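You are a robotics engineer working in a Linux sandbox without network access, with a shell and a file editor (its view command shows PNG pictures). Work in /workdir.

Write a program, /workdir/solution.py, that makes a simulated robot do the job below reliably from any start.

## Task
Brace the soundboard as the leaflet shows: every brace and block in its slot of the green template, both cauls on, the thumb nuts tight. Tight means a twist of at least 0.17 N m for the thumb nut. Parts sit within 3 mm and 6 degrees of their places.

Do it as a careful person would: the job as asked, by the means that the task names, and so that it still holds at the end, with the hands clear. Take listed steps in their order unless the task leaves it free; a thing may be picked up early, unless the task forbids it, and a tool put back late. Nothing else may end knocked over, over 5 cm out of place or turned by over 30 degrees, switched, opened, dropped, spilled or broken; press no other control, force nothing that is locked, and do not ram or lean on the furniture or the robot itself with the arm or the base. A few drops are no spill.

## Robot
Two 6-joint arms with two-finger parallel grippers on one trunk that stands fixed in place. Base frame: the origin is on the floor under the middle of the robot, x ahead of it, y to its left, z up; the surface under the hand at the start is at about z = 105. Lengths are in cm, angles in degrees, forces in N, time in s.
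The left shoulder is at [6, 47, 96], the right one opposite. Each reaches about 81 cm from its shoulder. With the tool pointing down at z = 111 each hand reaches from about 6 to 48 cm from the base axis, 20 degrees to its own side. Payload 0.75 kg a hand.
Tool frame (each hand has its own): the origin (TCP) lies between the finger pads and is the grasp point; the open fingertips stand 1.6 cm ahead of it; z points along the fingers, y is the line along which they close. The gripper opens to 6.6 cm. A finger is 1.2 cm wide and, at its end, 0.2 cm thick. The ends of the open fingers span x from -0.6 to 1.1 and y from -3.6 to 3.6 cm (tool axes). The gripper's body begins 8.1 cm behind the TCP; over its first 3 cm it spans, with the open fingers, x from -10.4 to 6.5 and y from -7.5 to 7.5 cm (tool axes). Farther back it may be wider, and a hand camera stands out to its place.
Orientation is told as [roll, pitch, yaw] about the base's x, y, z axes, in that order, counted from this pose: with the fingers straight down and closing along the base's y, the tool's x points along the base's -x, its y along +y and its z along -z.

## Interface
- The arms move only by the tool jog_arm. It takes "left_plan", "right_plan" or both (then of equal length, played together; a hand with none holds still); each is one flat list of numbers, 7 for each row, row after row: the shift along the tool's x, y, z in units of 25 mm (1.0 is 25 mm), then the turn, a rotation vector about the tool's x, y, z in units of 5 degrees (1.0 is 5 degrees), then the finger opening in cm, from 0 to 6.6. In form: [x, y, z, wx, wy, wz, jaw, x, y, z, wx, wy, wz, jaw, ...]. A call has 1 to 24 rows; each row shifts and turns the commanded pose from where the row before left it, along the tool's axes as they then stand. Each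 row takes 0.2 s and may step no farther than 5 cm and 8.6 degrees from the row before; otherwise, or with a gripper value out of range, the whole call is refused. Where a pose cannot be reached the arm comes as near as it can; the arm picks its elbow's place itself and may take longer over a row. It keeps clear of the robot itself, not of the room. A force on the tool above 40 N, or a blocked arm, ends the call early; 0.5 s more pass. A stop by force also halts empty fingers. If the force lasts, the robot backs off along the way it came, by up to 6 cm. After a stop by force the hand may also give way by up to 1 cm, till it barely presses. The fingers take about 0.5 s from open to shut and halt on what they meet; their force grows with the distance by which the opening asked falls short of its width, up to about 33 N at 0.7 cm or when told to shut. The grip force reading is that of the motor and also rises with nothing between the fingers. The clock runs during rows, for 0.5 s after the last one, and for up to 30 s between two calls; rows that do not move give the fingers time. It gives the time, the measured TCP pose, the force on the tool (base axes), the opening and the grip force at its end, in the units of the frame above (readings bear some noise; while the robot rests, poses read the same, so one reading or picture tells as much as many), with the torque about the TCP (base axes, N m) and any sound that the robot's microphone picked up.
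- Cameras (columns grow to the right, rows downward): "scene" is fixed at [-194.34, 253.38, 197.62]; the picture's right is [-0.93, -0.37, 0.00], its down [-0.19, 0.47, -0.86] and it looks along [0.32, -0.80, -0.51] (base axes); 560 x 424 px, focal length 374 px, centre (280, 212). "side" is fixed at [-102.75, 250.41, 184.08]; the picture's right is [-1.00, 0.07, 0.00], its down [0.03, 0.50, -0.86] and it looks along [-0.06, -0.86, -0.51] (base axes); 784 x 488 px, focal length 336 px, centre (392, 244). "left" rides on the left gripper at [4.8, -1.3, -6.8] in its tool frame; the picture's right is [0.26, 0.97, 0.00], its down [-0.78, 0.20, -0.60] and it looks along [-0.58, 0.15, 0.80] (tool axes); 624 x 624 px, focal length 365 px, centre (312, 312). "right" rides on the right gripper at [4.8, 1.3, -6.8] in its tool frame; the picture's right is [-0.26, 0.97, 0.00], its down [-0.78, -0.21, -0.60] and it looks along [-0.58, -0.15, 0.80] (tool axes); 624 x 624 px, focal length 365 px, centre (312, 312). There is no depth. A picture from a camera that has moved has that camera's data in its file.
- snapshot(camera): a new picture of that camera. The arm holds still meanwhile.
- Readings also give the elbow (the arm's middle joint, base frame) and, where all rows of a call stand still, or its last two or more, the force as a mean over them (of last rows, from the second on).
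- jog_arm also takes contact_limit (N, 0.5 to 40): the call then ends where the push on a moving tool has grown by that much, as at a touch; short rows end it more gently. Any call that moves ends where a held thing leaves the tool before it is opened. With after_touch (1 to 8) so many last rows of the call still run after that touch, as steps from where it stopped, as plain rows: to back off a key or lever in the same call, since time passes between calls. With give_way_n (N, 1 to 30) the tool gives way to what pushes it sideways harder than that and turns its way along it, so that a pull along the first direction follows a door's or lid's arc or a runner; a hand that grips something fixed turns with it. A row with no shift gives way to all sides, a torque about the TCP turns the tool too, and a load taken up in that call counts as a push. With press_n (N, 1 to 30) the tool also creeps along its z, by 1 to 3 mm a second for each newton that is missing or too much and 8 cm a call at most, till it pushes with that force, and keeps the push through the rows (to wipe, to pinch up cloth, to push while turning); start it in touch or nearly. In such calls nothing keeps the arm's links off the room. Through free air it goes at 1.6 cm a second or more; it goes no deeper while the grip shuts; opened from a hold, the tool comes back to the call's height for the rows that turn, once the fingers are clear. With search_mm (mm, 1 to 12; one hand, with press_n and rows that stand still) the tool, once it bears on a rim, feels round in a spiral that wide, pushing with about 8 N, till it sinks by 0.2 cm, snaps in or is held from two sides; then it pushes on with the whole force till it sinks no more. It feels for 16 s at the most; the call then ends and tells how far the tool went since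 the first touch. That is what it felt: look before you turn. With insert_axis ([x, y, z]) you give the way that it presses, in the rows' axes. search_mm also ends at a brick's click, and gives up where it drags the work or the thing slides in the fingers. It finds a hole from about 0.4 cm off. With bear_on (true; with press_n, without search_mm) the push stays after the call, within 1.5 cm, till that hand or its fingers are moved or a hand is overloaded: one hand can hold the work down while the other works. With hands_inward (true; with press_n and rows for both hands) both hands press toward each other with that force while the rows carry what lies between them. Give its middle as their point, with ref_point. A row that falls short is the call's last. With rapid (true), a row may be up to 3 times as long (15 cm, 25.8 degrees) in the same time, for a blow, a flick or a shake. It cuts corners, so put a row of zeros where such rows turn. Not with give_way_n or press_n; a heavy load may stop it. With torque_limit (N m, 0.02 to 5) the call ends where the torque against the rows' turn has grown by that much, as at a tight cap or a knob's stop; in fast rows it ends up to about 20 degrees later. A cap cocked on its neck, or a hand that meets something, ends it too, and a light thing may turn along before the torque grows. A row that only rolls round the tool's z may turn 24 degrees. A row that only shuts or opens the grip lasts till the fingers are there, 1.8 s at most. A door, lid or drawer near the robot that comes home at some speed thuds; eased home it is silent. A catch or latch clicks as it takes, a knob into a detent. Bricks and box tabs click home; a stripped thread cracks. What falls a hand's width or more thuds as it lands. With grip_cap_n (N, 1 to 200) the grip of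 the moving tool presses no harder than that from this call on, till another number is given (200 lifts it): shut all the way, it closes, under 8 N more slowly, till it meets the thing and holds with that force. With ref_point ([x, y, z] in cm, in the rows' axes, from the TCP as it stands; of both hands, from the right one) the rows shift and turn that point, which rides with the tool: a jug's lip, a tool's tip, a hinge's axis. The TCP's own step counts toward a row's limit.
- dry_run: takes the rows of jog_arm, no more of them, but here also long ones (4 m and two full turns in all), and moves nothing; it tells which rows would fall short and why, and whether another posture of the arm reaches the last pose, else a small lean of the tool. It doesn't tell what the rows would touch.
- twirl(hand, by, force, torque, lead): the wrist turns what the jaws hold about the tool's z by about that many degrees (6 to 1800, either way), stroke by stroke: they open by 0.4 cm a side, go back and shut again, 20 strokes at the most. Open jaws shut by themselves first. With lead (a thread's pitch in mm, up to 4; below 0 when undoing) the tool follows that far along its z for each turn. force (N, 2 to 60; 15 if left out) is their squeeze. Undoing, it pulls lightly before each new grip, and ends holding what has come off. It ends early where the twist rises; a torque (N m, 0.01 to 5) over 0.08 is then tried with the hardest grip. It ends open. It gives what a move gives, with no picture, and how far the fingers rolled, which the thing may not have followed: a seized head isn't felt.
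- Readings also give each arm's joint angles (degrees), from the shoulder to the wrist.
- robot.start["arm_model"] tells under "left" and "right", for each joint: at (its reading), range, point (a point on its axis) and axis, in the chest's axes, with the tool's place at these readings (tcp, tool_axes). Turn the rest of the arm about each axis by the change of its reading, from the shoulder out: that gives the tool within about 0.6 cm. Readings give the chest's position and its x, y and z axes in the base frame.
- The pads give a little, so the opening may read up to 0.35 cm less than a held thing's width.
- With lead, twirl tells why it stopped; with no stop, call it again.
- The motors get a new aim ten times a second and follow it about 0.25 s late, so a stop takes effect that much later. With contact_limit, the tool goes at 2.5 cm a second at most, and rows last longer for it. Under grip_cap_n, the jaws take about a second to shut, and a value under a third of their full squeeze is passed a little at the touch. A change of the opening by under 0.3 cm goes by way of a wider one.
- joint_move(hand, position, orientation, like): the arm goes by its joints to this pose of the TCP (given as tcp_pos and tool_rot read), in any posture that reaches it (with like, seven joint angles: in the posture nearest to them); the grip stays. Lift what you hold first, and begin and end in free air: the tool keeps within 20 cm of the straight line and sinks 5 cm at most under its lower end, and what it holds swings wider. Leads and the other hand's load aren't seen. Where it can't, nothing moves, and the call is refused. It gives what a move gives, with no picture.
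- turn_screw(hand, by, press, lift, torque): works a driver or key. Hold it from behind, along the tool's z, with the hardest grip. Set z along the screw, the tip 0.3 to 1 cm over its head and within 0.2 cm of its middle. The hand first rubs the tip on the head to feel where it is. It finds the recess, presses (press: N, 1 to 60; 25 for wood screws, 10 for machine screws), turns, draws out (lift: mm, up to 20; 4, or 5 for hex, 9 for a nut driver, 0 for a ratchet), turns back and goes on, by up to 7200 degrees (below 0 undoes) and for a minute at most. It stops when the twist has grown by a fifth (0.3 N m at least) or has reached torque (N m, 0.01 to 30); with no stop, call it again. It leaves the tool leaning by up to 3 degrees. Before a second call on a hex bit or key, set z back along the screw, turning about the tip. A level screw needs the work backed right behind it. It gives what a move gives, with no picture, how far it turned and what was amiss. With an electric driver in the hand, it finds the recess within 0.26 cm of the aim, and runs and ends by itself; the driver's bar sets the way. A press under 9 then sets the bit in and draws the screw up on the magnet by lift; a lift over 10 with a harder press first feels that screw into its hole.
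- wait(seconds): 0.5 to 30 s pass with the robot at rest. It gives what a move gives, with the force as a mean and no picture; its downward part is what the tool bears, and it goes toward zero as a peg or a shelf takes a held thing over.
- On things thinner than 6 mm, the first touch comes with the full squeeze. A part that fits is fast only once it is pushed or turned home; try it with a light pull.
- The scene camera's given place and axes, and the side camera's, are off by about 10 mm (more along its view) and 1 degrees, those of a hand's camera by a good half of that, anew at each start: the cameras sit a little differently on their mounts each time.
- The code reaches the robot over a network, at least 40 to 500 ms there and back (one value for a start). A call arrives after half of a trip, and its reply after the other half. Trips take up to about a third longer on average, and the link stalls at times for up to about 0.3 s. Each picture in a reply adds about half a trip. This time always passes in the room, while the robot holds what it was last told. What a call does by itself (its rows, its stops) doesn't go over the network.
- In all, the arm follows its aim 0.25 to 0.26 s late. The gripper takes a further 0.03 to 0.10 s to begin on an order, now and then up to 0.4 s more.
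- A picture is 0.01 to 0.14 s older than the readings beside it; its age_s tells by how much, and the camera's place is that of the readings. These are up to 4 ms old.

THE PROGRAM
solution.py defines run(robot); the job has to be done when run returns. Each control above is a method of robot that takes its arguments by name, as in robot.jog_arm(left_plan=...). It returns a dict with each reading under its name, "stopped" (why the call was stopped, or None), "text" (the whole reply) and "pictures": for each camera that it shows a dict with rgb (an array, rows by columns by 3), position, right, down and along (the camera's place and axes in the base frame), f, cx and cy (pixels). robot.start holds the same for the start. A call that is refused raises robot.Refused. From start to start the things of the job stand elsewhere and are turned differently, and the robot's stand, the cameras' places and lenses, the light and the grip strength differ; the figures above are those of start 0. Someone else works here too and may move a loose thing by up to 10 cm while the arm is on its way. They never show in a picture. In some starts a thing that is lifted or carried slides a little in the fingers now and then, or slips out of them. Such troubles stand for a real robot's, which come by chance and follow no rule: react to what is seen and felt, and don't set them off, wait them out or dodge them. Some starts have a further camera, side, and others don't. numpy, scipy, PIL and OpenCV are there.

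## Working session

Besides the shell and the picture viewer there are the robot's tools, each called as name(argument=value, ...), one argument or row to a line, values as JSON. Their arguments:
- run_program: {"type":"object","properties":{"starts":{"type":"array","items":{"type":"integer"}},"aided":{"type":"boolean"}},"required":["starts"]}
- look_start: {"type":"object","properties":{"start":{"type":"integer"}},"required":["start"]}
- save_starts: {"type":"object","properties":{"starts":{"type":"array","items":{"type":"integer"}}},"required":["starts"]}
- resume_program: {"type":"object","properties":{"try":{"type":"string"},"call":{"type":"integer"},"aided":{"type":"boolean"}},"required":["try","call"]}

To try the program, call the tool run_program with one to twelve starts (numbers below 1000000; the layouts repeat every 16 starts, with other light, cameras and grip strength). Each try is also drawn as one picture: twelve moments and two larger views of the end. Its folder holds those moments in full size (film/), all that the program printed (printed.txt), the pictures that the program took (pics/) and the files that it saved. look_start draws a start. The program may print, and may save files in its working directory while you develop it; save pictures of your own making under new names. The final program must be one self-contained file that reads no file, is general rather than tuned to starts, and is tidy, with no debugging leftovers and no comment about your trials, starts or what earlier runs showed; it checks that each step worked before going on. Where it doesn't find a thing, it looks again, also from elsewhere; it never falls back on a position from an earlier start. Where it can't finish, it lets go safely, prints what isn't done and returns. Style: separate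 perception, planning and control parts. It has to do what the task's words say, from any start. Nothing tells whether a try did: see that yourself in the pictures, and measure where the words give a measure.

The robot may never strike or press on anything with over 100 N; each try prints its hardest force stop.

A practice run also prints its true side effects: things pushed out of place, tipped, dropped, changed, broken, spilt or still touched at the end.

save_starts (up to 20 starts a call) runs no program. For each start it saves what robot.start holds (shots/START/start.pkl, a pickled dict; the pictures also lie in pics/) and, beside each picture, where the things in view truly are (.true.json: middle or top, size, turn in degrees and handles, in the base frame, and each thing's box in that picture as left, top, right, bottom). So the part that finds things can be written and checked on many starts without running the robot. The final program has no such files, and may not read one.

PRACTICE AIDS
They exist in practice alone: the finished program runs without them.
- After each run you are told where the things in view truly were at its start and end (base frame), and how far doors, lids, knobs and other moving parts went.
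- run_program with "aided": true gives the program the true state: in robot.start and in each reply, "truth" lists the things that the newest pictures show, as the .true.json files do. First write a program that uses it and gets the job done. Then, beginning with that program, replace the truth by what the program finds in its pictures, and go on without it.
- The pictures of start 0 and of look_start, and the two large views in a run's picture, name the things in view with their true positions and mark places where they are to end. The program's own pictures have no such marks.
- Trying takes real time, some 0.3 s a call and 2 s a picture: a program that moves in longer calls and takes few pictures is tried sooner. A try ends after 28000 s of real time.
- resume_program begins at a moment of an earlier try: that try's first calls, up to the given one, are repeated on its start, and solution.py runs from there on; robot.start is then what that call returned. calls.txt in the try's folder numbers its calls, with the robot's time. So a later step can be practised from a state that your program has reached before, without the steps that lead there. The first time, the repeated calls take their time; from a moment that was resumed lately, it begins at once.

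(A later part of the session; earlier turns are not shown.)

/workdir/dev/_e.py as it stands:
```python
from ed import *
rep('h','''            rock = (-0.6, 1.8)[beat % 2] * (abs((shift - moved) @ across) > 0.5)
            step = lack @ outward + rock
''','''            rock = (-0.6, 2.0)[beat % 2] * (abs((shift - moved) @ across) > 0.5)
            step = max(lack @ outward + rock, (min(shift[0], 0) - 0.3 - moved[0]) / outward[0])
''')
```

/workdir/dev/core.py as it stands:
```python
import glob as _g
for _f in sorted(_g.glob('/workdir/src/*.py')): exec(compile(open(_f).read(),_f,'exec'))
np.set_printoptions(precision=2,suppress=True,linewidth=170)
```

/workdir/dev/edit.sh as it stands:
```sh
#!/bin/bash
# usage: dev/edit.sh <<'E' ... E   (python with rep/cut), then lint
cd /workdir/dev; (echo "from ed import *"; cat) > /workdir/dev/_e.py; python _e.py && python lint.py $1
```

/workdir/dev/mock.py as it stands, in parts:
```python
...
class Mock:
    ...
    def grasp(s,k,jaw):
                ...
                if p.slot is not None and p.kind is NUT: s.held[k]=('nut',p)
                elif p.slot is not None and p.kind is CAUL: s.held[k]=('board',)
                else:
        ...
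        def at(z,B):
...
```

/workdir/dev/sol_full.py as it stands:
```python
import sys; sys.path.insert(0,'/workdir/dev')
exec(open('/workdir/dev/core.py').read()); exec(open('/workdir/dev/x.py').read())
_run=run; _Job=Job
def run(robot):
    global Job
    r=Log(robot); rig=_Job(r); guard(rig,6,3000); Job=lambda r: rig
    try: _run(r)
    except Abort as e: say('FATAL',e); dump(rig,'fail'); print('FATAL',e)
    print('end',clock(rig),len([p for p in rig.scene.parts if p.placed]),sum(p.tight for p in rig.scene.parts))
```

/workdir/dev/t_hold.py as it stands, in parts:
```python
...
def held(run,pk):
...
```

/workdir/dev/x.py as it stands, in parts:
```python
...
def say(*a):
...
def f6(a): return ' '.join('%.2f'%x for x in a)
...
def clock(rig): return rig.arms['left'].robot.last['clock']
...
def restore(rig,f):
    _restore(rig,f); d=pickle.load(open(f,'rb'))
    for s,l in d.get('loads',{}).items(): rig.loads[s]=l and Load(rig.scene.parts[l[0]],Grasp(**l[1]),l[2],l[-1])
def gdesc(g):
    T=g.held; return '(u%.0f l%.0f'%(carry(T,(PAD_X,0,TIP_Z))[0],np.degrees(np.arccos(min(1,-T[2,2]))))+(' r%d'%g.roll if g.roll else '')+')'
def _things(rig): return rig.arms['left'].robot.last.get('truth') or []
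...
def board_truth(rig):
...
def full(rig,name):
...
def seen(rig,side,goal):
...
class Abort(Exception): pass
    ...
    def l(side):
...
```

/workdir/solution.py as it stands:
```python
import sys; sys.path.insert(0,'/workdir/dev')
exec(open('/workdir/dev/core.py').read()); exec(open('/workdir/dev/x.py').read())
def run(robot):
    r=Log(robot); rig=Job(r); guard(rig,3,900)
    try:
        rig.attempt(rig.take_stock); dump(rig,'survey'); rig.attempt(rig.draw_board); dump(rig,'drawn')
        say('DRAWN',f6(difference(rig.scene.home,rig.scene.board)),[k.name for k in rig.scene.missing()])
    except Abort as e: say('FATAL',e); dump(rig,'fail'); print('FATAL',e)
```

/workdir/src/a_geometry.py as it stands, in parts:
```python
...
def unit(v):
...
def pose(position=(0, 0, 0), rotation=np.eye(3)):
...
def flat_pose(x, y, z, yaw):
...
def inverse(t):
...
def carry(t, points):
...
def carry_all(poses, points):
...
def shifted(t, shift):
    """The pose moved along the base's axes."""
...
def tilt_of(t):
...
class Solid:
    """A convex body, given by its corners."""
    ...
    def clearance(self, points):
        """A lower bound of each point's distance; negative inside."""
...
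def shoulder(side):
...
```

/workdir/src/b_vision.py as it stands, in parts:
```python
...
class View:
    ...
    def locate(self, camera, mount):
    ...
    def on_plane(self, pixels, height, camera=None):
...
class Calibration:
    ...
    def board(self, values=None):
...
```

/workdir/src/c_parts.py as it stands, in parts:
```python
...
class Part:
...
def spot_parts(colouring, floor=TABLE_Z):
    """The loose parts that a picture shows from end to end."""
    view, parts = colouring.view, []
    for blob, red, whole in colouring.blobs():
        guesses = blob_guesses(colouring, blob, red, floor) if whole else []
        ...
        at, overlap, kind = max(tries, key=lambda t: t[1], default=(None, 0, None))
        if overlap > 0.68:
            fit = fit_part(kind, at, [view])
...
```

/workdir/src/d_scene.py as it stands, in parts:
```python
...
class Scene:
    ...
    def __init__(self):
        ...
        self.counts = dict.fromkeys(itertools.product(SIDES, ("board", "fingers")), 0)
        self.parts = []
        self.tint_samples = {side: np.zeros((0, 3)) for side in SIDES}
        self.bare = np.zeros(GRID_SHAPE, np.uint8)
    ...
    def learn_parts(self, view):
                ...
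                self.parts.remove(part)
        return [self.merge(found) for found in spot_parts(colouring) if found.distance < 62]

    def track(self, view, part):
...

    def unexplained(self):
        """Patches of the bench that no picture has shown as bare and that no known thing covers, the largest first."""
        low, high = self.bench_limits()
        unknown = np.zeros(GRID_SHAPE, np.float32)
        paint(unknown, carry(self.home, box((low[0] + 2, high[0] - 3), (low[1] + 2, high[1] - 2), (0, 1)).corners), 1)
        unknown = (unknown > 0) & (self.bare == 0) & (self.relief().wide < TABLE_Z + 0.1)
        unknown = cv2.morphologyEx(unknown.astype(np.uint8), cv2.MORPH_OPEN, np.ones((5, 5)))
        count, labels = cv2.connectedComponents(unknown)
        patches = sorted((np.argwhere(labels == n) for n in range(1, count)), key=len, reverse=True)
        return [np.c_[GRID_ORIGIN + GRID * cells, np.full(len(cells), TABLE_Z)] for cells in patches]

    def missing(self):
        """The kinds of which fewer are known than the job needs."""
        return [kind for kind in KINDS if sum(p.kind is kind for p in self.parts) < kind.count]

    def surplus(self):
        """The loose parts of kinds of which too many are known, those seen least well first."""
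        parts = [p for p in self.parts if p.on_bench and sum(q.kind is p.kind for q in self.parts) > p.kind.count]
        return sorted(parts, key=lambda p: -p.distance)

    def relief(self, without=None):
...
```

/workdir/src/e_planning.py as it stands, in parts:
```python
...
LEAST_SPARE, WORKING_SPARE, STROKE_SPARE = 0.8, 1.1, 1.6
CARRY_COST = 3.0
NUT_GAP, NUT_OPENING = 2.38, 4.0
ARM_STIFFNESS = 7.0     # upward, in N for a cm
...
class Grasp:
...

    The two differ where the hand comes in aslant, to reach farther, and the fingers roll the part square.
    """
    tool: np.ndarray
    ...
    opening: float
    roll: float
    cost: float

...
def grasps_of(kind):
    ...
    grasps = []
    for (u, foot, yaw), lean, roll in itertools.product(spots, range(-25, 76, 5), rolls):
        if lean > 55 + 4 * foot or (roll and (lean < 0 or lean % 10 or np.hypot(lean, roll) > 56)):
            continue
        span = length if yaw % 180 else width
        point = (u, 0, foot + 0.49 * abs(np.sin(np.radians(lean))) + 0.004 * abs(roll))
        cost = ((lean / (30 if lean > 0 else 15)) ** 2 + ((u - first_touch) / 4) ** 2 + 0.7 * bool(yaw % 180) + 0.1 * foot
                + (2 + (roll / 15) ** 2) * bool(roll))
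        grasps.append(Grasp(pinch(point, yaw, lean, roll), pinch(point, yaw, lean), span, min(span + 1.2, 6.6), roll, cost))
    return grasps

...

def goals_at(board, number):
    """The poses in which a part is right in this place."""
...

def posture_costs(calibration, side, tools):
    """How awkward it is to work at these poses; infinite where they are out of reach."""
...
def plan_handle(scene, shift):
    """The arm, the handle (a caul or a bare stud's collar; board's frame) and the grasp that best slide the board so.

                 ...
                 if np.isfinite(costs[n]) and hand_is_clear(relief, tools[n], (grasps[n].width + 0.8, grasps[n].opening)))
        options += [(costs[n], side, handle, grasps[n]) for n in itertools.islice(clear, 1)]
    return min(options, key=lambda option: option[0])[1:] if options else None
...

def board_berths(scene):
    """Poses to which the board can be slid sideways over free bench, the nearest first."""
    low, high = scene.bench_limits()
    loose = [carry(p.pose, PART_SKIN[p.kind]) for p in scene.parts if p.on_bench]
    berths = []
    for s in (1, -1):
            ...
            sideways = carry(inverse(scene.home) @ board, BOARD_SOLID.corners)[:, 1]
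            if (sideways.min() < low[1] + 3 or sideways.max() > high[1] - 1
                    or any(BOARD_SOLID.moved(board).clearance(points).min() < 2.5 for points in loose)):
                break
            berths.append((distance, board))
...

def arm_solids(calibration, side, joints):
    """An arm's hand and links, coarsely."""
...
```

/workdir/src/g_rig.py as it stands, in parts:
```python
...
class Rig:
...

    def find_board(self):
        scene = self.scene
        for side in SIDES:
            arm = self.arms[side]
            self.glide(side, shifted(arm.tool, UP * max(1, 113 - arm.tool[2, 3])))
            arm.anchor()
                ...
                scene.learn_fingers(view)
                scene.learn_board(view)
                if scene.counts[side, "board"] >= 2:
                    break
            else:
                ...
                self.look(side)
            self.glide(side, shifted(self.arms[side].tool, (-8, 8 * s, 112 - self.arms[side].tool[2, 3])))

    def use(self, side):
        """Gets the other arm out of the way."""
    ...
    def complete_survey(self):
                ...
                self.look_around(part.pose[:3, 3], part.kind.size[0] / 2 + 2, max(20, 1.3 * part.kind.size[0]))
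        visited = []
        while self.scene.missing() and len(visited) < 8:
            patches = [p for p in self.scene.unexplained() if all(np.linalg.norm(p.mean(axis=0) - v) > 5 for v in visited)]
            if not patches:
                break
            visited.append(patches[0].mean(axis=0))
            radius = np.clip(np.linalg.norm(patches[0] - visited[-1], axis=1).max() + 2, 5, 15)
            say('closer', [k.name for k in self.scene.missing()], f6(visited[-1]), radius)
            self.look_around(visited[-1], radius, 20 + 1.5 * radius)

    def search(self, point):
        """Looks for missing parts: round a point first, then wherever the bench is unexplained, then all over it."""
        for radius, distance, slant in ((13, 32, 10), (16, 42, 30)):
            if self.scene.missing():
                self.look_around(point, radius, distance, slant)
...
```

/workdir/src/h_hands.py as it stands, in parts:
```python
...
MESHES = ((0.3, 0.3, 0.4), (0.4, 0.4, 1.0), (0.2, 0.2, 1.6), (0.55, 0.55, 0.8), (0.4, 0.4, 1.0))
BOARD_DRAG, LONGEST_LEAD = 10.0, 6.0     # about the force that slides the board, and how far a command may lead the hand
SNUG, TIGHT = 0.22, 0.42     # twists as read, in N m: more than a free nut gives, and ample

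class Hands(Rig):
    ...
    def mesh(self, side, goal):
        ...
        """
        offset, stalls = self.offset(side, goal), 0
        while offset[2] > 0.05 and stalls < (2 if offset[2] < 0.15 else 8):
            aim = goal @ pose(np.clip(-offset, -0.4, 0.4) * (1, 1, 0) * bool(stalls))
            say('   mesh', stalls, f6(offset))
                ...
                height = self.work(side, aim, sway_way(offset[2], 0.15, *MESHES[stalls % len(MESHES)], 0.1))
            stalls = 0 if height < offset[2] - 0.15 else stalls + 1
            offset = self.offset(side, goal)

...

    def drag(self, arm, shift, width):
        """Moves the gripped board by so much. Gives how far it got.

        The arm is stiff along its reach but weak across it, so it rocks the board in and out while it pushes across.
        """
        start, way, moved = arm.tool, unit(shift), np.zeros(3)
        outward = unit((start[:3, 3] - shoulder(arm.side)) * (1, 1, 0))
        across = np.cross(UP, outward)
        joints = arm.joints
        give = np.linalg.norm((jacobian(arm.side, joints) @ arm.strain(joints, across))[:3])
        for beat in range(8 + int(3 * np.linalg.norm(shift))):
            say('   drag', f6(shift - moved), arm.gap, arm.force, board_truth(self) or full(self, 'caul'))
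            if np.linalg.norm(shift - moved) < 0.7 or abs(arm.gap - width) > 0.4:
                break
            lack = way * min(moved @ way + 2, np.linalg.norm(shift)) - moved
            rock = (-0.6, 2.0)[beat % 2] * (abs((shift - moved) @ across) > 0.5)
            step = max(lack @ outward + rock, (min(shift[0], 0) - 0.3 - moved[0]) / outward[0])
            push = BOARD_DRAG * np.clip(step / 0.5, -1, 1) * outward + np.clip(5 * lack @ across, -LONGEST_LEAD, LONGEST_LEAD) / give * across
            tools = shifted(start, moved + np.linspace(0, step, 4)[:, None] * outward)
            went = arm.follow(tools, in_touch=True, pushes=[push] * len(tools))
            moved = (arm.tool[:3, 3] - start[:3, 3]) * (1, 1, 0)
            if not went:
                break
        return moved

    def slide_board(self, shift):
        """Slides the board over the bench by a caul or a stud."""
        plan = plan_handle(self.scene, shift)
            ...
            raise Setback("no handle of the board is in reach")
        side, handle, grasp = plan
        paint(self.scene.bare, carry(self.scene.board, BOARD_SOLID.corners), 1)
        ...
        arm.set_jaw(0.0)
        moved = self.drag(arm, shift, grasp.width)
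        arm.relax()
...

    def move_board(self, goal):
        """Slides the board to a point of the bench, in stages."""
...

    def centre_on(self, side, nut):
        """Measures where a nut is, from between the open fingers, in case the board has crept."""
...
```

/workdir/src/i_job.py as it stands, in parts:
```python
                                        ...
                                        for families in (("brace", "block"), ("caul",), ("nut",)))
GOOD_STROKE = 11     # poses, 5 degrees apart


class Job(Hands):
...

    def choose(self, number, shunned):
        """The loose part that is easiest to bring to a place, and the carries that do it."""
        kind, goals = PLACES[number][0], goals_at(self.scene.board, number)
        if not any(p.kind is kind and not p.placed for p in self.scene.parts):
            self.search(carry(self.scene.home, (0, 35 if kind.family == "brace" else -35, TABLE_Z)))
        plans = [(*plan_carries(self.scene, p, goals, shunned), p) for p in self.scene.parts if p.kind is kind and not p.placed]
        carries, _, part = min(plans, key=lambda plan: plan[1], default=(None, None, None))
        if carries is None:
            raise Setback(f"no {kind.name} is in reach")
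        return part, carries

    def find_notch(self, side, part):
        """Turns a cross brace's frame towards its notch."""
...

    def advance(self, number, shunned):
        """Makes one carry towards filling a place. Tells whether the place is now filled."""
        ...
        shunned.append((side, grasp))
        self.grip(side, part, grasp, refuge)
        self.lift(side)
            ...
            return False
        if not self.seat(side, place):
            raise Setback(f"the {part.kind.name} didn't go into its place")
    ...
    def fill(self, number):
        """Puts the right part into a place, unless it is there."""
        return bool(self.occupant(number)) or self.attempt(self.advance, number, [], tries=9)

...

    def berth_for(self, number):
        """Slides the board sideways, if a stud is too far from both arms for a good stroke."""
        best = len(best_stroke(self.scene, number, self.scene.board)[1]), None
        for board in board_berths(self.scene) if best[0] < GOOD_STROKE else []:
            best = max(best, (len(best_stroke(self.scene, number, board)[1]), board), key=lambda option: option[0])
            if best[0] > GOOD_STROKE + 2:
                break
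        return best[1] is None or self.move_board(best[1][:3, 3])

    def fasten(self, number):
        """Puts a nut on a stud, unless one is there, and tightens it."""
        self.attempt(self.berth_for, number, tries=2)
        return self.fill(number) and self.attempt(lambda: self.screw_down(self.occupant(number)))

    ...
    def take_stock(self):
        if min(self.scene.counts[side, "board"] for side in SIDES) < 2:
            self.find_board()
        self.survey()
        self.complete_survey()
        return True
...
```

View /workdir/tmp/a.png

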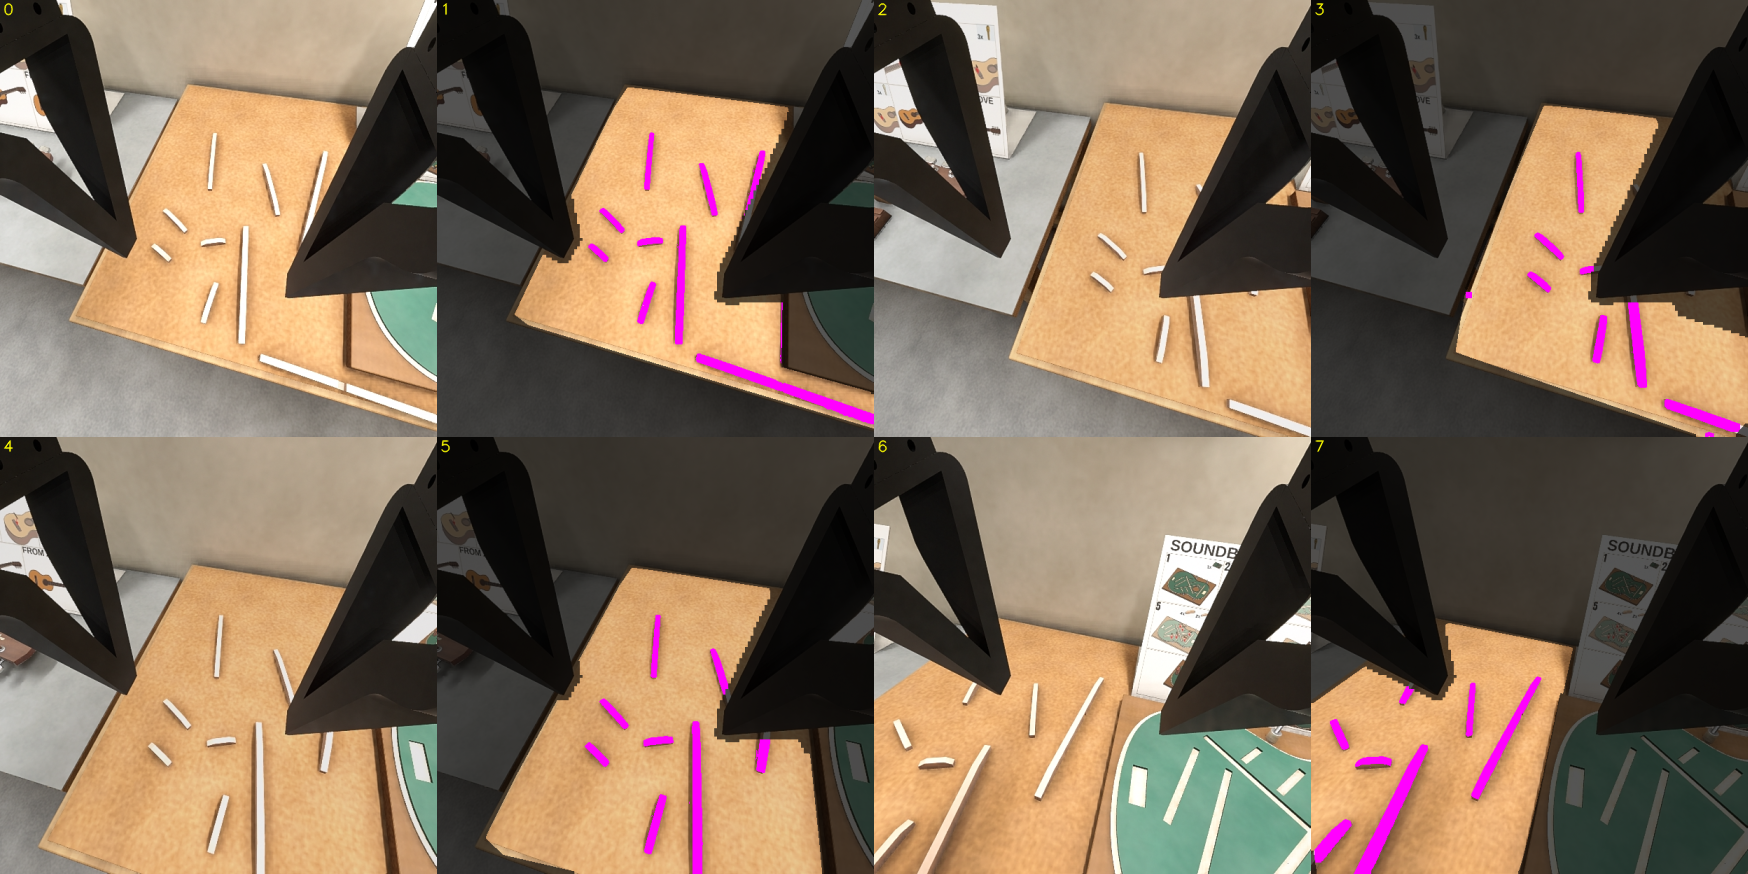

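```bash
cd /workdir; cp dev/sol_full.py solution.py; dev/edit.sh <<'E'
cut('h','''    def drag(''','''    def slide_board(''','''    def drag(self, arm, shift, width):
        """Moves the gripped board by so much, leading the hand by what it has failed to follow. Gives how far it got.

        The arm is stiff along its reach but weak across it. Where it is too weak, it rocks the board in and out.
        """
        start, way, moved, lead, rock = arm.tool, unit(shift), np.zeros(3), np.zeros(2), 0.0
        outward = unit((start[:3, 3] - shoulder(arm.side)) * (1, 1, 0))
        across = np.cross(UP, outward)
        for beat in range(12 + int(2.5 * np.linalg.norm(shift))):
            lack = shift - moved
            say('   drag', f6(lack[:2]), f6(lead), rock, arm.gap, arm.force, board_truth(self) or full(self, 'caul'))
            if lack @ way < 0.6 or abs(arm.gap - width) > 0.4:
                break
            stride = lack - way * (max(0.0, lack @ way - 1.5) + 0.3)
            push = (5 * lead[0] + rock * (-1) ** beat) * outward + 3 * UP
            tools = shifted(start, moved + lead[1] * across + np.linspace(0, stride, 4)[1:])
            went = arm.follow(tools, in_touch=True, pushes=[push] * len(tools))
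            before, moved = moved, (arm.tool[:3, 3] - start[:3, 3]) * (1, 1, 0)
            if not went:
                break
            lead = np.clip(lead + np.array([outward, across]) @ (before + stride - moved), (-3.5, -LONGEST_LEAD), (3.5, LONGEST_LEAD))
            if abs(lead[1]) == LONGEST_LEAD and (moved - before) @ way < 0.4:
                rock = min(rock + 2.5, 12.5)
        return moved

''')
rep('h','''BOARD_DRAG, LONGEST_LEAD = 10.0, 6.0     # about the force that slides the board, and how far a command may lead the hand
''','''LONGEST_LEAD = 5.8           # how far a command may lead the hand before the arm counts as blocked
''')

# glimpses
rep('c','''    """The loose parts that a picture shows from end to end."""
    view, parts = colouring.view, []
''','''    """The loose parts that a picture shows from end to end, and where on the bench it shows other patches."""
    view, parts, glimpses = colouring.view, [], []
''')
cut('c','''        if overlap > 0.68:''',None,'''        fit = overlap > 0.68 and fit_part(kind, at, [view])
        if fit and fit.agreement > 0.58:
            vote = notch_vote(view, kind, fit.pose) if kind.notch else 0.0
            parts.append(Part(kind, fit.pose, np.linalg.norm(at[:3, 3] - view.camera[:3, 3]), vote))
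        else:
            core = cv2.morphologyEx(blob.astype(np.uint8), cv2.MORPH_OPEN, np.ones((5, 5)))
            glimpses.append(view.on_plane(np.argwhere(core)[::10, ::-1], floor + (3.0 if red else 0.7)))
    return parts, [g for g in glimpses if len(g) > 10]
''')
rep('d','''        return [self.merge(found) for found in spot_parts(colouring) if found.distance < 62]
''','''        parts, glimpses = spot_parts(colouring)
        self.glimpses += glimpses
        return [self.merge(found) for found in parts if found.distance < 62]
''')
rep('d','''        self.parts = []
''','''        self.parts, self.glimpses = [], []
''')
cut('d','''    def unexplained(''','''    def missing(''','''    def unexplained(self):
        """Patches of the bench that no known thing covers: first where something was glimpsed, then where nothing was seen."""
        low, high = self.bench_limits()
        bench = np.zeros(GRID_SHAPE, np.float32)
        paint(bench, carry(self.home, box((low[0], high[0] - 2), (low[1], high[1]), (0, 1)).corners), 1)
        free = (bench > 0) & (self.relief().wide < TABLE_Z + 0.1)
        glimpses = [g for g in self.glimpses if free[grid_cells(g)].mean() > 0.6 and self.bare[grid_cells(g)].mean() < 0.7]
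        unknown = free & (self.bare == 0) & (cv2.erode(bench, np.ones((21, 21))) > 0)
        count, labels = cv2.connectedComponents(cv2.morphologyEx(unknown.astype(np.uint8), cv2.MORPH_OPEN, np.ones((5, 5))))
        patches = sorted((np.argwhere(labels == n) for n in range(1, count)), key=len, reverse=True)
        return (sorted(glimpses, key=lambda g: -np.ptp(g, axis=0).max())
                + [np.c_[GRID_ORIGIN + GRID * cells, np.full(len(cells), TABLE_Z)] for cells in patches])

    def in_the_way(self, goal, points):
        """Which sets of points (..., n, 3) the board would come too near, were it slid to this point."""
        here = BOARD_SOLID.moved(self.board)
        swept = Solid(np.vstack([here.corners, here.corners + goal - self.board[:3, 3]]))
        return swept.clearance(points).min(axis=-1) < np.minimum(2.2, here.clearance(points).min(axis=-1) - 0.4)

''')
cut('g','''        visited = []
''','''    def search(''','''        visited = []
        while self.scene.missing() and len(visited) < 10:
            patches = [p for p in self.scene.unexplained() if all(np.linalg.norm(p.mean(axis=0) - v) > 4 for v in visited)]
            if not patches:
                break
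            middle = patches[0].mean(axis=0)
            visited.append(middle)
            axes = np.linalg.svd(patches[0] - middle, full_matrices=False)[2][:2]
            extents = np.clip(np.abs((patches[0] - middle) @ axes.T).max(axis=0) * 1.4 + 3, 5, 18)
            say('closer', [k.name for k in self.scene.missing()], f6(middle), f6(extents))
            ring = middle + (rot(2, np.arange(0, 360, 30))[:, :2, 0] * extents) @ axes
            self.scene.learn_parts(self.look_at(self.nearer_side(middle), ring, None, 18 + 1.3 * extents[0]))

''')
rep('g','''        for radius, distance, slant in ((13''','''        self.scene.glimpses = []
        for radius, distance, slant in ((13''')
rep('g','''        for side in SIDES:
            s = SIGN[side]
            self.glide(other''','''        views = []
        for side in SIDES:
            s = SIGN[side]
            self.glide(other''')
rep('g','''                scene.learn_board(view)
''','''                scene.learn_board(view)
                views.append(view)
''')
rep('g','''    def find_board(self):
''','''    def find_board(self):
        """Finds the board, and learns from it and from the fingers where both hands truly are. Gives the pictures."""
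''')
rep('g','''112 - self.arms[side].tool[2, 3])))
''','''112 - self.arms[side].tool[2, 3])))
        return views
''')
rep('i','''        if min(self.scene.counts[side, "board"] for side in SIDES) < 2:
            self.find_board()
        self.survey()
''','''        views = self.find_board() if min(self.scene.counts[side, "board"] for side in SIDES) < 2 else []
        self.survey()
        for view in views:
            self.scene.locate(view)
            self.scene.learn_parts(view)
''')

# taking, shunting
cut('i','''    def choose(''','''    def find_notch(''','''    def choose(self, number, shunned):
        """The loose part that is easiest to bring to a place."""
        kind, goals = PLACES[number][0], self.scene.board @ ways_to_lie(number)
        if not any(p.kind is kind and not p.placed for p in self.scene.parts):
            self.search(carry(self.scene.home, (0, 35 if kind.family == "brace" else -35, TABLE_Z)))
        parts = [p for p in self.scene.parts if p.kind is kind and not p.placed]
        if not parts:
            raise Setback(f"no {kind.name} is to be seen")
        return min(parts, key=lambda p: plan_carries(self.scene, p, goals, shunned)[1]) if len(parts) > 1 else parts[0]

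''')
cut('i','''    def advance(''','''        if not self.seat(''','''    def take(self, part, places, shunned):
        """Picks a part up to bring it to one of the places (board's frame). Gives the arm and the place.

        Where it takes several carries, the first is made, and there is nothing to give.
        """
        def plan():
            carries, _ = plan_carries(self.scene, part, self.scene.board @ places, shunned)
            if carries is None or part.kind is not kind:
                raise Setback(f"the {kind.name} can't be brought to its place")
            return carries

        kind = part.kind
        first = plan()[0]
        self.inspect(first.side, part, part.pose @ first.grasp.tool)
        if kind.notch:
            self.find_notch(first.side, part)
        first, *later = plan()
        say(' carry', part.kind.name, f6(part.centre), '>'.join(c.side[0] + gdesc(c.grasp) for c in [first] + later), 't', clock(self))
        place = inverse(self.scene.board) @ first.goal
        self.use(first.side)
        shunned.append((first.side, first.grasp))
        self.grip(first.side, part, first.grasp, first.goal if later else part.pose)
        self.lift(first.side)
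        if not later:
            return first.side, place
        self.put_down(first.side, first.goal)
        shunned.clear()
        return None, None

    def shunt(self, part, goal, shunned):
        """Makes one carry towards getting a part out of the board's way to a point. Tells whether it is out of it."""
        rests = places_on_bench(self.scene, self.scene.relief(part), part.kind)
        rests = rests[~self.scene.in_the_way(goal, carry_all(rests, 1.05 * PART_SKIN[part.kind]))]
        side, place = self.take(part, inverse(self.scene.board) @ rests, shunned)
        if side:
            self.put_down(side, self.scene.board @ place)

    def move_board(self, goal):
        """Clears the way and slides the board to a point of the bench, in stages."""
        shunned = []
        for _ in range(14):
            lack = goal - self.scene.board[:3, 3]
            obstacles = [p for p in self.scene.parts if p.on_bench and self.scene.in_the_way(goal, carry(p.pose, PART_SKIN[p.kind]))]
            if np.linalg.norm(lack) < 1.3:
                return True
            if obstacles:
                self.shunt(obstacles[0], goal, shunned)
            else:
                self.slide_board(lack / np.ceil(np.linalg.norm(lack) / 11))
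        return False

    def advance(self, number, shunned):
        """Makes one carry towards filling a place. Tells whether the place is now filled."""
        part = self.choose(number, shunned)
        side, place = self.take(part, ways_to_lie(number), shunned)
        if side is None:
            return False
        load = self.loads[side]
''')
rep('i','self.grip(side, part, grasp, refuge)','self.grip(side, part, load.grasp, load.refuge)')
rep('i','''out of the board's way to a point. Tells whether it is out of it."""''','''out of the board's way to a point."""''')
cut('h','''    def move_board(''','''    def centre_on(''','')
cut('e','''def goals_at(''','''def posture_costs''','''def ways_to_lie(number):
    """The poses, in the board's frame, in which a part is right in this place."""
    kind, place = PLACES[number]
    return place @ pose(rotation=rot(2, np.arange(0, 360, 360 if kind.notch else 15 if kind is NUT else 180)))


''')
rep('e','''    loose = [carry(p.pose, PART_SKIN[p.kind]) for p in scene.parts if p.on_bench]
''','')
rep('e','''            if (sideways.min() < low[1] + 3 or sideways.max() > high[1] - 1
                    or any(BOARD_SOLID.moved(board).clearance(points).min() < 2.5 for points in loose)):
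''','''            if sideways.min() < low[1] + 3 or sideways.max() > high[1] - 1:
''')
rep('e','slid sideways over free bench, the nearest','slid sideways, the nearest')
# twisted grasps of blocks
rep('e','''fingers roll the part square.
    """''','''fingers turn the part square.
    """''')
rep('e','''    for (u, foot, yaw), lean, roll in itertools.product(spots, range(-25, 76, 5), rolls):
        if lean > 55 + 4 * foot or (roll and (lean < 0 or lean % 10 or np.hypot(lean, roll) > 56)):
            continue
''','''    slants = [(roll, 0) for roll in rolls] + [(0, twist) for twist in (-12, 12, -22, 22) if kind.family == "block"]
    for (u, foot, yaw), lean, (roll, twist) in itertools.product(spots, range(-25, 76, 5), slants):
        if lean > 55 + 4 * foot or (roll and (lean < 0 or lean % 10 or np.hypot(lean, roll) > 56)) or (twist and lean < 45):
            continue
''')
rep('e','''                + (2 + (roll / 15) ** 2) * bool(roll))
        grasps.append(Grasp(pinch(point, yaw, lean, roll), pinch(point, yaw, lean), span, min(span + 1.2, 6.6), roll, cost))
''','''                + (2 + ((roll + twist) / 15) ** 2) * bool(roll + twist))
        opening = min(span + 1.2 + 0.07 * abs(twist), 6.6)
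        grasps.append(Grasp(pinch(point, yaw + twist, lean, roll), pinch(point, yaw, lean), span, opening, roll + twist, cost))
''')
import re
s=open('/workdir/src/e_planning.py').read()
s=s.replace('    roll: float\n','    slant: float\n').replace('g.roll','g.slant'); open('/workdir/src/e_planning.py','w').write(s)
s=open('/workdir/dev/x.py').read().replace("(' r%d'%g.roll if g.roll else '')","(' r%d'%g.slant if g.slant else '')").replace("Grasp(**l[1])","Grasp(*l[1].values())"); open('/workdir/dev/x.py','w').write(s)
E
cat dev/t_plan.py; (timeout 560 python dev/mock.py 1 2>&1 | tail -5) & (timeout 560 python dev/mock.py 4 2>&1 | tail -5); wait; for m in 1 4; do grep -E "carry|SETBACK|closer|screw" tmp/mock$m/notes.txt | cut -c1-120 | head -70; done
```

```text
ok
from off import *
import sys
def true_scene(s,pull=0):
    sc=Scene(); b=[t for t in LAY[s] if t['name']=='bracing board']; c=b[0]['centre'] if b else [50,2]
    sc.calibration.board_guess=flat_pose(c[0],c[1]+.5,0,0); sc.home=sc.board
    sc.parts=[Part(k,T) for k,T in true_parts(s,sc.calibration)]
    sc.calibration.board_guess=flat_pose(c[0]-pull,c[1]+.5,0,0)
    sc.bench_limits=lambda:(np.array([-21.3,-63]),np.array([38.7,62])); sc.bare[:]=1
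    return sc
def gdesc(g):
    T=g.held; return 'u%.0f/l%.0f'%(carry(T,(PAD_X,0,TIP_Z))[0],np.degrees(np.arccos(-T[2,2])))+('/r%d'%g.roll if g.roll else '')
def goals_of(k,G): return [G] if k.notch else [G@flat_pose(0,0,0,a) for a in range(0,360,15 if k is NUT else 180)]
if __name__=='__main__':
  for s in map(int,sys.argv[2:]):
    sc=true_scene(s,float(sys.argv[1])); o=[]; t0=time.time()
    for n,(k,G) in enumerate(PLACES):
        G=sc.board@G
        P=[p for p in sc.parts if p.kind is k and not p.placed]
        if not P: o.append('%d:none'%n); continue
        R=[(*plan_carries(sc,p,goals_of(k,G)),p) for p in P]
        c,cost,p=min(R,key=lambda r:r[1])
        if not c: o.append('%d:FAIL(%.0f,%.0f,%.0f)'%(n,*p.pose[:2,3],yaw_of(p.pose)))
        elif len(c)>1 or cost>7: o.append('%d:'%n+'>'.join(x.side[0]+(gdesc(x.grasp) if x.grasp.roll or x.grasp.cost>2.5 else '') for x in c))
        p.pose=G; p.slot=n
    st=[max(len(plan_stroke(sc.calibration,sc.relief(p),side,p.pose[:3,3])) for side in SIDES)*5-5 for p in sorted([p for p in sc.parts if p.kind is NUT],key=lambda p:p.slot)]
    print(s,' '.join(o),st,'%.0fs'%(time.time()-t0),flush=True)
FATAL too many setbacks
end 575.2 9 0
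mock 1 129s real clock 575 unplaced ['short brace', 'neck block', 'tail block', 'caul', 'caul', 'thumb nut', 'thumb nut', 'thumb nut', 'short brace', 'thumb nut'] nuts [0, 0, 0, 0] board [-5.2 -0.8] []
closer ['caul'] 62.62 -19.44 80.70 18.00 5.00
 carry lower cross brace 45.68 27.09 80.80 l(u0 l5) t 69.7
 carry lower cross brace 61.69 42.99 80.80 l(u-2 l20) t 126.0
 carry upper cross brace 73.65 35.64 80.80 l(u0 l30)>r(u6 l40) t 166.3
 carry upper cross brace 47.59 7.02 83.50 r(u6 l40) t 188.2
 carry long tone bar 79.38 56.40 80.65 l(u-3 l40) t 243.2
 carry short tone bar 74.96 43.66 80.65 l(u-2 l30) t 287.3
 carry shoulder bar 56.59 45.09 80.80 l(u2 l10)>r(u-2 l30) t 323.9
 carry shoulder bar 49.07 2.48 83.50 r(u-2 l30) t 345.2
 carry finger brace 64.07 59.30 80.65 l(u0 l45) t 386.2
 carry finger brace 51.87 49.39 80.65 l(u0 l5)>r(u0 l40) t 426.6
 carry finger brace 47.66 9.89 83.35 r(u0 l40) t 447.7
 carry short brace 61.48 51.50 80.65 l(u0 l45) t 489.3
 carry short brace 57.58 59.49 80.65 l(u0 l5) t 529.3
SETBACK Setback("the short brace can't be brought to its place") 561.6 
SETBACK Setback("the short brace can't be brought to its place") 567.7 
SETBACK Setback("the short brace can't be brought to its place") 569.2 
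SETBACK Setback("the short brace can't be brought to its place") 570.7 
SETBACK Setback("the short brace can't be brought to its place") 572.2 
SETBACK Setback("the short brace can't be brought to its place") 573.7 
SETBACK Setback("the short brace can't be brought to its place") 575.2 
closer ['finger brace', 'tail block', 'caul'] 51.12 -26.31 80.70 18.00 5.00
closer ['finger brace', 'caul'] 44.25 -25.92 80.70 17.18 5.07
closer ['finger brace'] 77.84 39.04 80.70 6.81 5.00
 carry lower cross brace 48.19 33.20 80.80 l(u0 l5) t 126.7
 carry upper cross brace 52.28 38.01 80.80 l(u0 l0) t 168.5
```

```bash
cd /workdir; tail -12 tmp/mock4/notes.txt | cut -c1-160; wc -l tmp/mock4/notes.txt; ls -la --time-style=full-iso tmp/mock4 | tail
```

```text
   work28 -0.01 -0.00 0.14 -1.11 -0.02 0.05 [0 0 0] T 82.4/1
   mesh 1 -0.01 -0.00 0.14
   work16 -0.00 -0.01 0.44 0.69 -0.02 0.05 [0 0 0] T 82.6/1
   mesh 2 -0.00 -0.01 0.44
   work28 -0.01 -0.02 0.14 -1.59 -0.02 0.04 [0 0 0] T 82.4/2
   mesh 0 -0.01 -0.01 0.14
   work28 -0.01 -0.00 0.14 -1.11 -0.02 0.05 [0 0 0] T 82.4/1
   mesh 1 -0.01 -0.00 0.14
   work16 -0.00 -0.01 0.44 0.69 -0.02 0.05 [0 0 0] T 82.6/1
   mesh 2 -0.00 -0.01 0.44
   work28 -0.01 -0.02 0.14 -1.59 -0.02 0.04 [0 0 0] T 82.4/2
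   mesh 0 -0.01 -0.01 0.14
10254 tmp/mock4/notes.txt
total 32504
drwxr-xr-x  2 agent agent     4096 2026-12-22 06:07:33.680313744 +0000 .
drwxr-xr-x 11 agent agent     4096 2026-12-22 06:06:45.808312094 +0000 ..
-rw-r--r--  1 agent agent  1179286 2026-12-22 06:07:27.916313545 +0000 drawn.pkl
-rw-r--r--  1 agent agent   427881 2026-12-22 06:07:36.932313856 +0000 last.png
-rw-r--r--  1 agent agent 28829323 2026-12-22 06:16:01.040331230 +0000 log.pkl
-rw-r--r--  1 agent agent   448962 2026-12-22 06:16:01.044331230 +0000 notes.txt
-rw-r--r--  1 agent agent  1192584 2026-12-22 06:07:33.693697218 +0000 p0.pkl
-rw-r--r--  1 agent agent  1176543 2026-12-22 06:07:21.273772233 +0000 survey.pkl
```

```bash
cd /workdir; dev/edit.sh <<'E'
rep('h','''        offset, stalls = self.offset(side, goal), 0
''','''        offset, stalls = self.offset(side, goal), 0
        lowest = offset[2]
''')
rep('h','''            stalls = 0 if height < offset[2] - 0.15 else stalls + 1
''','''            stalls, lowest = (0, height) if height < lowest - 0.15 else (stalls + 1, lowest)
''')
rep('h','stalls < (2 if offset[2] < 0.15 else 8)','stalls < (2 if lowest < 0.15 else 8)')
rep('h','def drag(self, arm, shift, width):','def drag(self, arm, shift, width, lift):')
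rep('h','* outward + 3 * UP','* outward + lift * UP')
rep('h','side, handle, grasp = plan','side, handle, grasp, lift = plan')
rep('h','self.drag(arm, shift, grasp.width)','self.drag(arm, shift, grasp.width, lift)')
rep('h','by a caul or a stud."""','by a caul, a cross brace or a stud."""')
cut('e','''    """The arm, the handle (a caul''','''    askew =''','''    """The arm, the handle (board's frame), the grasp and the upward force that best slide the board so.

    The handle is a caul, before that a cross brace, and at first a stud's collar.
    A board that has turned is pushed off its middle, which turns it back.
    """
    placed = [p for p in scene.parts if p.placed]
    parts = [p for p in placed if p.kind is CAUL] or [p for p in placed if p.kind.notch]
    handles = [(inverse(scene.board) @ p.pose, p, [g for g in GRASPS[p.kind] if not g.slant]) for p in parts]
    handles += [(flat_pose(x, y, BOARD_Z, 0), None, COLLAR_GRASPS) for x, y in STUDS if not parts]
''')
rep('e','''options += [(costs[n], side, handle, grasps[n]) for''','''lift = -2.0 if part and part.kind.notch else 3.0
        options += [(costs[n], side, handle, grasps[n], lift) for''')
cut('e','''def board_berths(''','''def arm_solids''','''def ease_at(scene, number, board):
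    """How well an arm can work at a place with the board at this pose; from 1 up, well enough."""
    kind = PLACES[number][0]
    if kind is NUT:
        return len(best_stroke(scene, number, board)[1]) / GOOD_STROKE
    tools = board @ ways_to_lie(number)[:, None] @ np.array([g.held for g in GRASPS[kind] if not g.slant and tilt_of(g.held) > 129])
    return max(spare_reach(scene.calibration, side, tools).max() for side in SIDES) / (WORKING_SPARE + 0.3)


def plan_berth(scene, number):
    """The point to which the board has to be slid sideways for an arm to work at a place; None if it can stay."""
    best = ease_at(scene, number, scene.board), None
    if best[0] >= 1:
        return None
    low, high = scene.bench_limits()
    berths = []
    for distance in np.r_[-60:0:3, 3:61:3]:
        board = shifted(scene.board, distance * scene.home[:3, 1])
        sideways = carry(inverse(scene.home) @ board, BOARD_SOLID.corners)[:, 1]
        if sideways.min() > low[1] + 3 and sideways.max() < high[1] - 1:
            berths.append((abs(distance) + 12 * len(scene.obstacles(board[:3, 3])), board))
    for _, board in sorted(berths, key=lambda berth: berth[0]):
        best = max(best, (ease_at(scene, number, board), board[:3, 3]), key=lambda option: option[0])
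        if best[0] > 1.2:
            break
    return best[1]


''')
rep('e','''CARRY_COST = 3.0
''','''GOOD_STROKE = 11        # poses, 5 degrees apart
CARRY_COST = 3.0
''')
rep('i','''GOOD_STROKE = 11     # poses, 5 degrees apart
''','')
rep('d','''    def missing(''','''    def obstacles(self, goal):
        return [p for p in self.parts if p.on_bench and self.in_the_way(goal, carry(p.pose, PART_SKIN[p.kind]))]

    def missing(''')
rep('i','''            lack = goal - self.scene.board[:3, 3]
            obstacles = [p for p in self.scene.parts if p.on_bench and self.scene.in_the_way(goal, carry(p.pose, PART_SKIN[p.kind]))]
''','''            lack, obstacles = goal - self.scene.board[:3, 3], self.scene.obstacles(goal)
''')
cut('i','''    def berth_for(''','''    def fasten(''','''    def berth_for(self, number):
        """Slides the board sideways, if a place is too far from both arms."""
        berth = plan_berth(self.scene, number)
        say(' berth', number, berth)
        return berth is None or self.move_board(berth)

''')
rep('i','''        return bool(self.occupant(number)) or self.attempt(''','''        self.attempt(self.berth_for, number, tries=3)
        return bool(self.occupant(number)) or self.attempt(''')
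rep('i','''        self.attempt(self.berth_for, number, tries=2)
''','')
rep('i','"""Puts the right part into a place, unless it is there."""','"""Brings a place within reach and puts the right part into it, unless it is there."""')
s=open('/workdir/dev/mock.py').read()
s=s.replace("elif p.slot is not None and p.kind is CAUL: s.held[k]=('board',)","elif p.slot is not None and (p.kind is CAUL or p.kind.notch and sum(q.slot is not None for q in s.parts)>2): s.held[k]=('board',)")
open('/workdir/dev/mock.py','w').write(s)
E
(timeout 570 python dev/mock.py 1 2>&1 | tail -5) & (timeout 570 python dev/mock.py 4 2>&1 | tail -5); wait; for m in 1 4; do grep -E "carry|SETBACK|closer|screw|berth.*\[" tmp/mock$m/notes.txt | cut -c1-120 | tail -n +14| head -70; done
```

```text
ok
The soundboard is braced.
end 1711.7 19 4
mock 4 236s real clock 1712 unplaced [] nuts [2199, 2202, 2201, 2201] board [-2.9  0.3] []
FATAL too many setbacks
end 1246.4 12 0
mock 1 277s real clock 1247 unplaced ['caul', 'caul', 'thumb nut', 'thumb nut', 'thumb nut', 'thumb nut'] nuts [0, 0, 0, 0] board [-5.6 32.1] []
 carry short brace 57.58 59.49 80.65 l(u0 l5) t 529.3
 berth 9 [59.82 39.7   0.  ]
 carry short brace 62.85 -29.51 80.65 r(u0 l20)>l(u0 l30) t 697.1
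 carry short brace 48.58 -5.15 80.65 l(u0 l30) t 719.0
 carry short brace 50.44 -46.89 80.65 r(u0 l25)>l(u0 l30) t 757.4
SETBACK Setback('no place to look from') 778.5 
 carry short brace 48.66 -5.02 80.65 l(u0 l30) t 794.8
 carry neck block 62.52 -43.02 83.00 r(u0 l25)>l(u0 l25) t 828.8
SETBACK Lost("the neck block isn't where it was") 833.7 
 carry neck block 62.48 -43.03 83.00 r(u0 l30)>l(u0 l25) t 841.7
 carry neck block 48.98 0.38 83.00 l(u0 l25) t 865.0
 carry tail block 52.68 -34.90 83.25 r(u0 l25)>l(u0 l25) t 909.3
 carry tail block 48.87 0.32 83.25 l(u0 l25) t 934.4
 carry short brace 64.30 28.69 83.15 l(u0 l30) t 995.9
SETBACK Lost("the short brace isn't where it was") 1007.3 
closer ['short brace'] 64.03 -44.98 80.00 7.00 5.00
closer ['short brace'] 66.46 6.85 80.00 18.00 17.58
closer ['short brace'] 97.04 38.73 80.00 15.53 5.00
closer ['short brace'] 78.32 22.40 80.00 12.03 6.65
closer ['short brace'] 78.10 25.90 80.00 5.00 5.00
closer ['short brace'] 79.43 17.94 80.70 5.00 5.00
closer ['short brace'] 62.14 3.91 80.00 18.00 16.27
closer ['short brace'] 78.41 38.78 80.00 5.23 5.00
SETBACK Setback('no short brace is to be seen') 1102.4 
closer ['short brace'] 78.10 38.40 80.00 5.00 5.00
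closer ['short brace'] 77.76 38.31 80.70 5.00 5.00
closer ['short brace'] 77.69 21.01 80.70 5.00 5.00
closer ['short brace'] 60.72 2.92 80.00 18.00 15.97
SETBACK Setback('no short brace is to be seen') 1145.5 
closer ['short brace'] 78.10 17.40 80.00 5.00 5.00
closer ['short brace'] 78.10 38.40 80.00 5.00 5.00
closer ['short brace'] 77.73 36.66 80.70 5.00 5.00
closer ['short brace'] 77.69 21.77 80.70 5.00 5.00
closer ['short brace'] 60.92 3.01 80.00 18.00 16.08
closer ['short brace'] 78.10 16.90 80.00 5.00 5.00
SETBACK Setback('no short brace is to be seen') 1195.2 
closer ['short brace'] 78.10 16.90 80.00 5.00 5.00
closer ['short brace'] 78.10 21.40 80.00 5.00 5.00
closer ['short brace'] 78.10 39.40 80.00 5.00 5.00
closer ['short brace'] 77.72 36.21 80.70 5.00 5.00
closer ['short brace'] 77.68 21.96 80.70 5.00 5.00
closer ['short brace'] 60.97 3.00 80.00 18.00 16.17
closer ['short brace'] 78.10 16.40 80.00 5.00 5.00
SETBACK Setback('no short brace is to be seen') 1246.4 
 carry short brace 35.39 -45.90 80.65 r(u0 l10) t 519.6
 carry short brace 75.98 53.33 80.65 l(u0 l10 r-30)>l(u0 l15) t 556.6
 carry short brace 31.79 49.02 80.65 l(u0 l15) t 580.9
 carry neck block 43.27 -50.96 83.00 r(u0 l20) t 620.3
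 carry tail block 77.73 -19.61 83.25 r(u0 l55 r12)>l(u0 l5) t 671.0
SETBACK Setback('no place to look from') 694.1 
 carry tail block 40.85 13.29 85.95 l(u0 l5) t 703.4
 carry caul 52.72 -26.27 80.70 r(u2 l30) t 764.8
 carry caul 49.17 -19.34 80.70 r(u-4 l10) t 800.6
 carry thumb nut 37.82 -36.80 80.70 r(u-0 l10) t 859.5
 screw 15 left 280 lean 0 t 891.1
 carry thumb nut 49.23 -44.88 80.70 r(u-0 l5) t 995.5
 screw 17 right 280 lean 0 t 1025.8
 carry thumb nut 61.51 -45.87 80.70 r(u-0 l50) t 1134.1
 screw 16 left 90 lean 40 t 1168.3
 carry thumb nut 48.71 -34.48 80.70 r(u0 l25) t 1370.0
 screw 18 right 90 lean 35 t 1400.3
 screw 15 left 280 lean 0 t 1600.5
 screw 17 right 280 lean 0 t 1637.5
```

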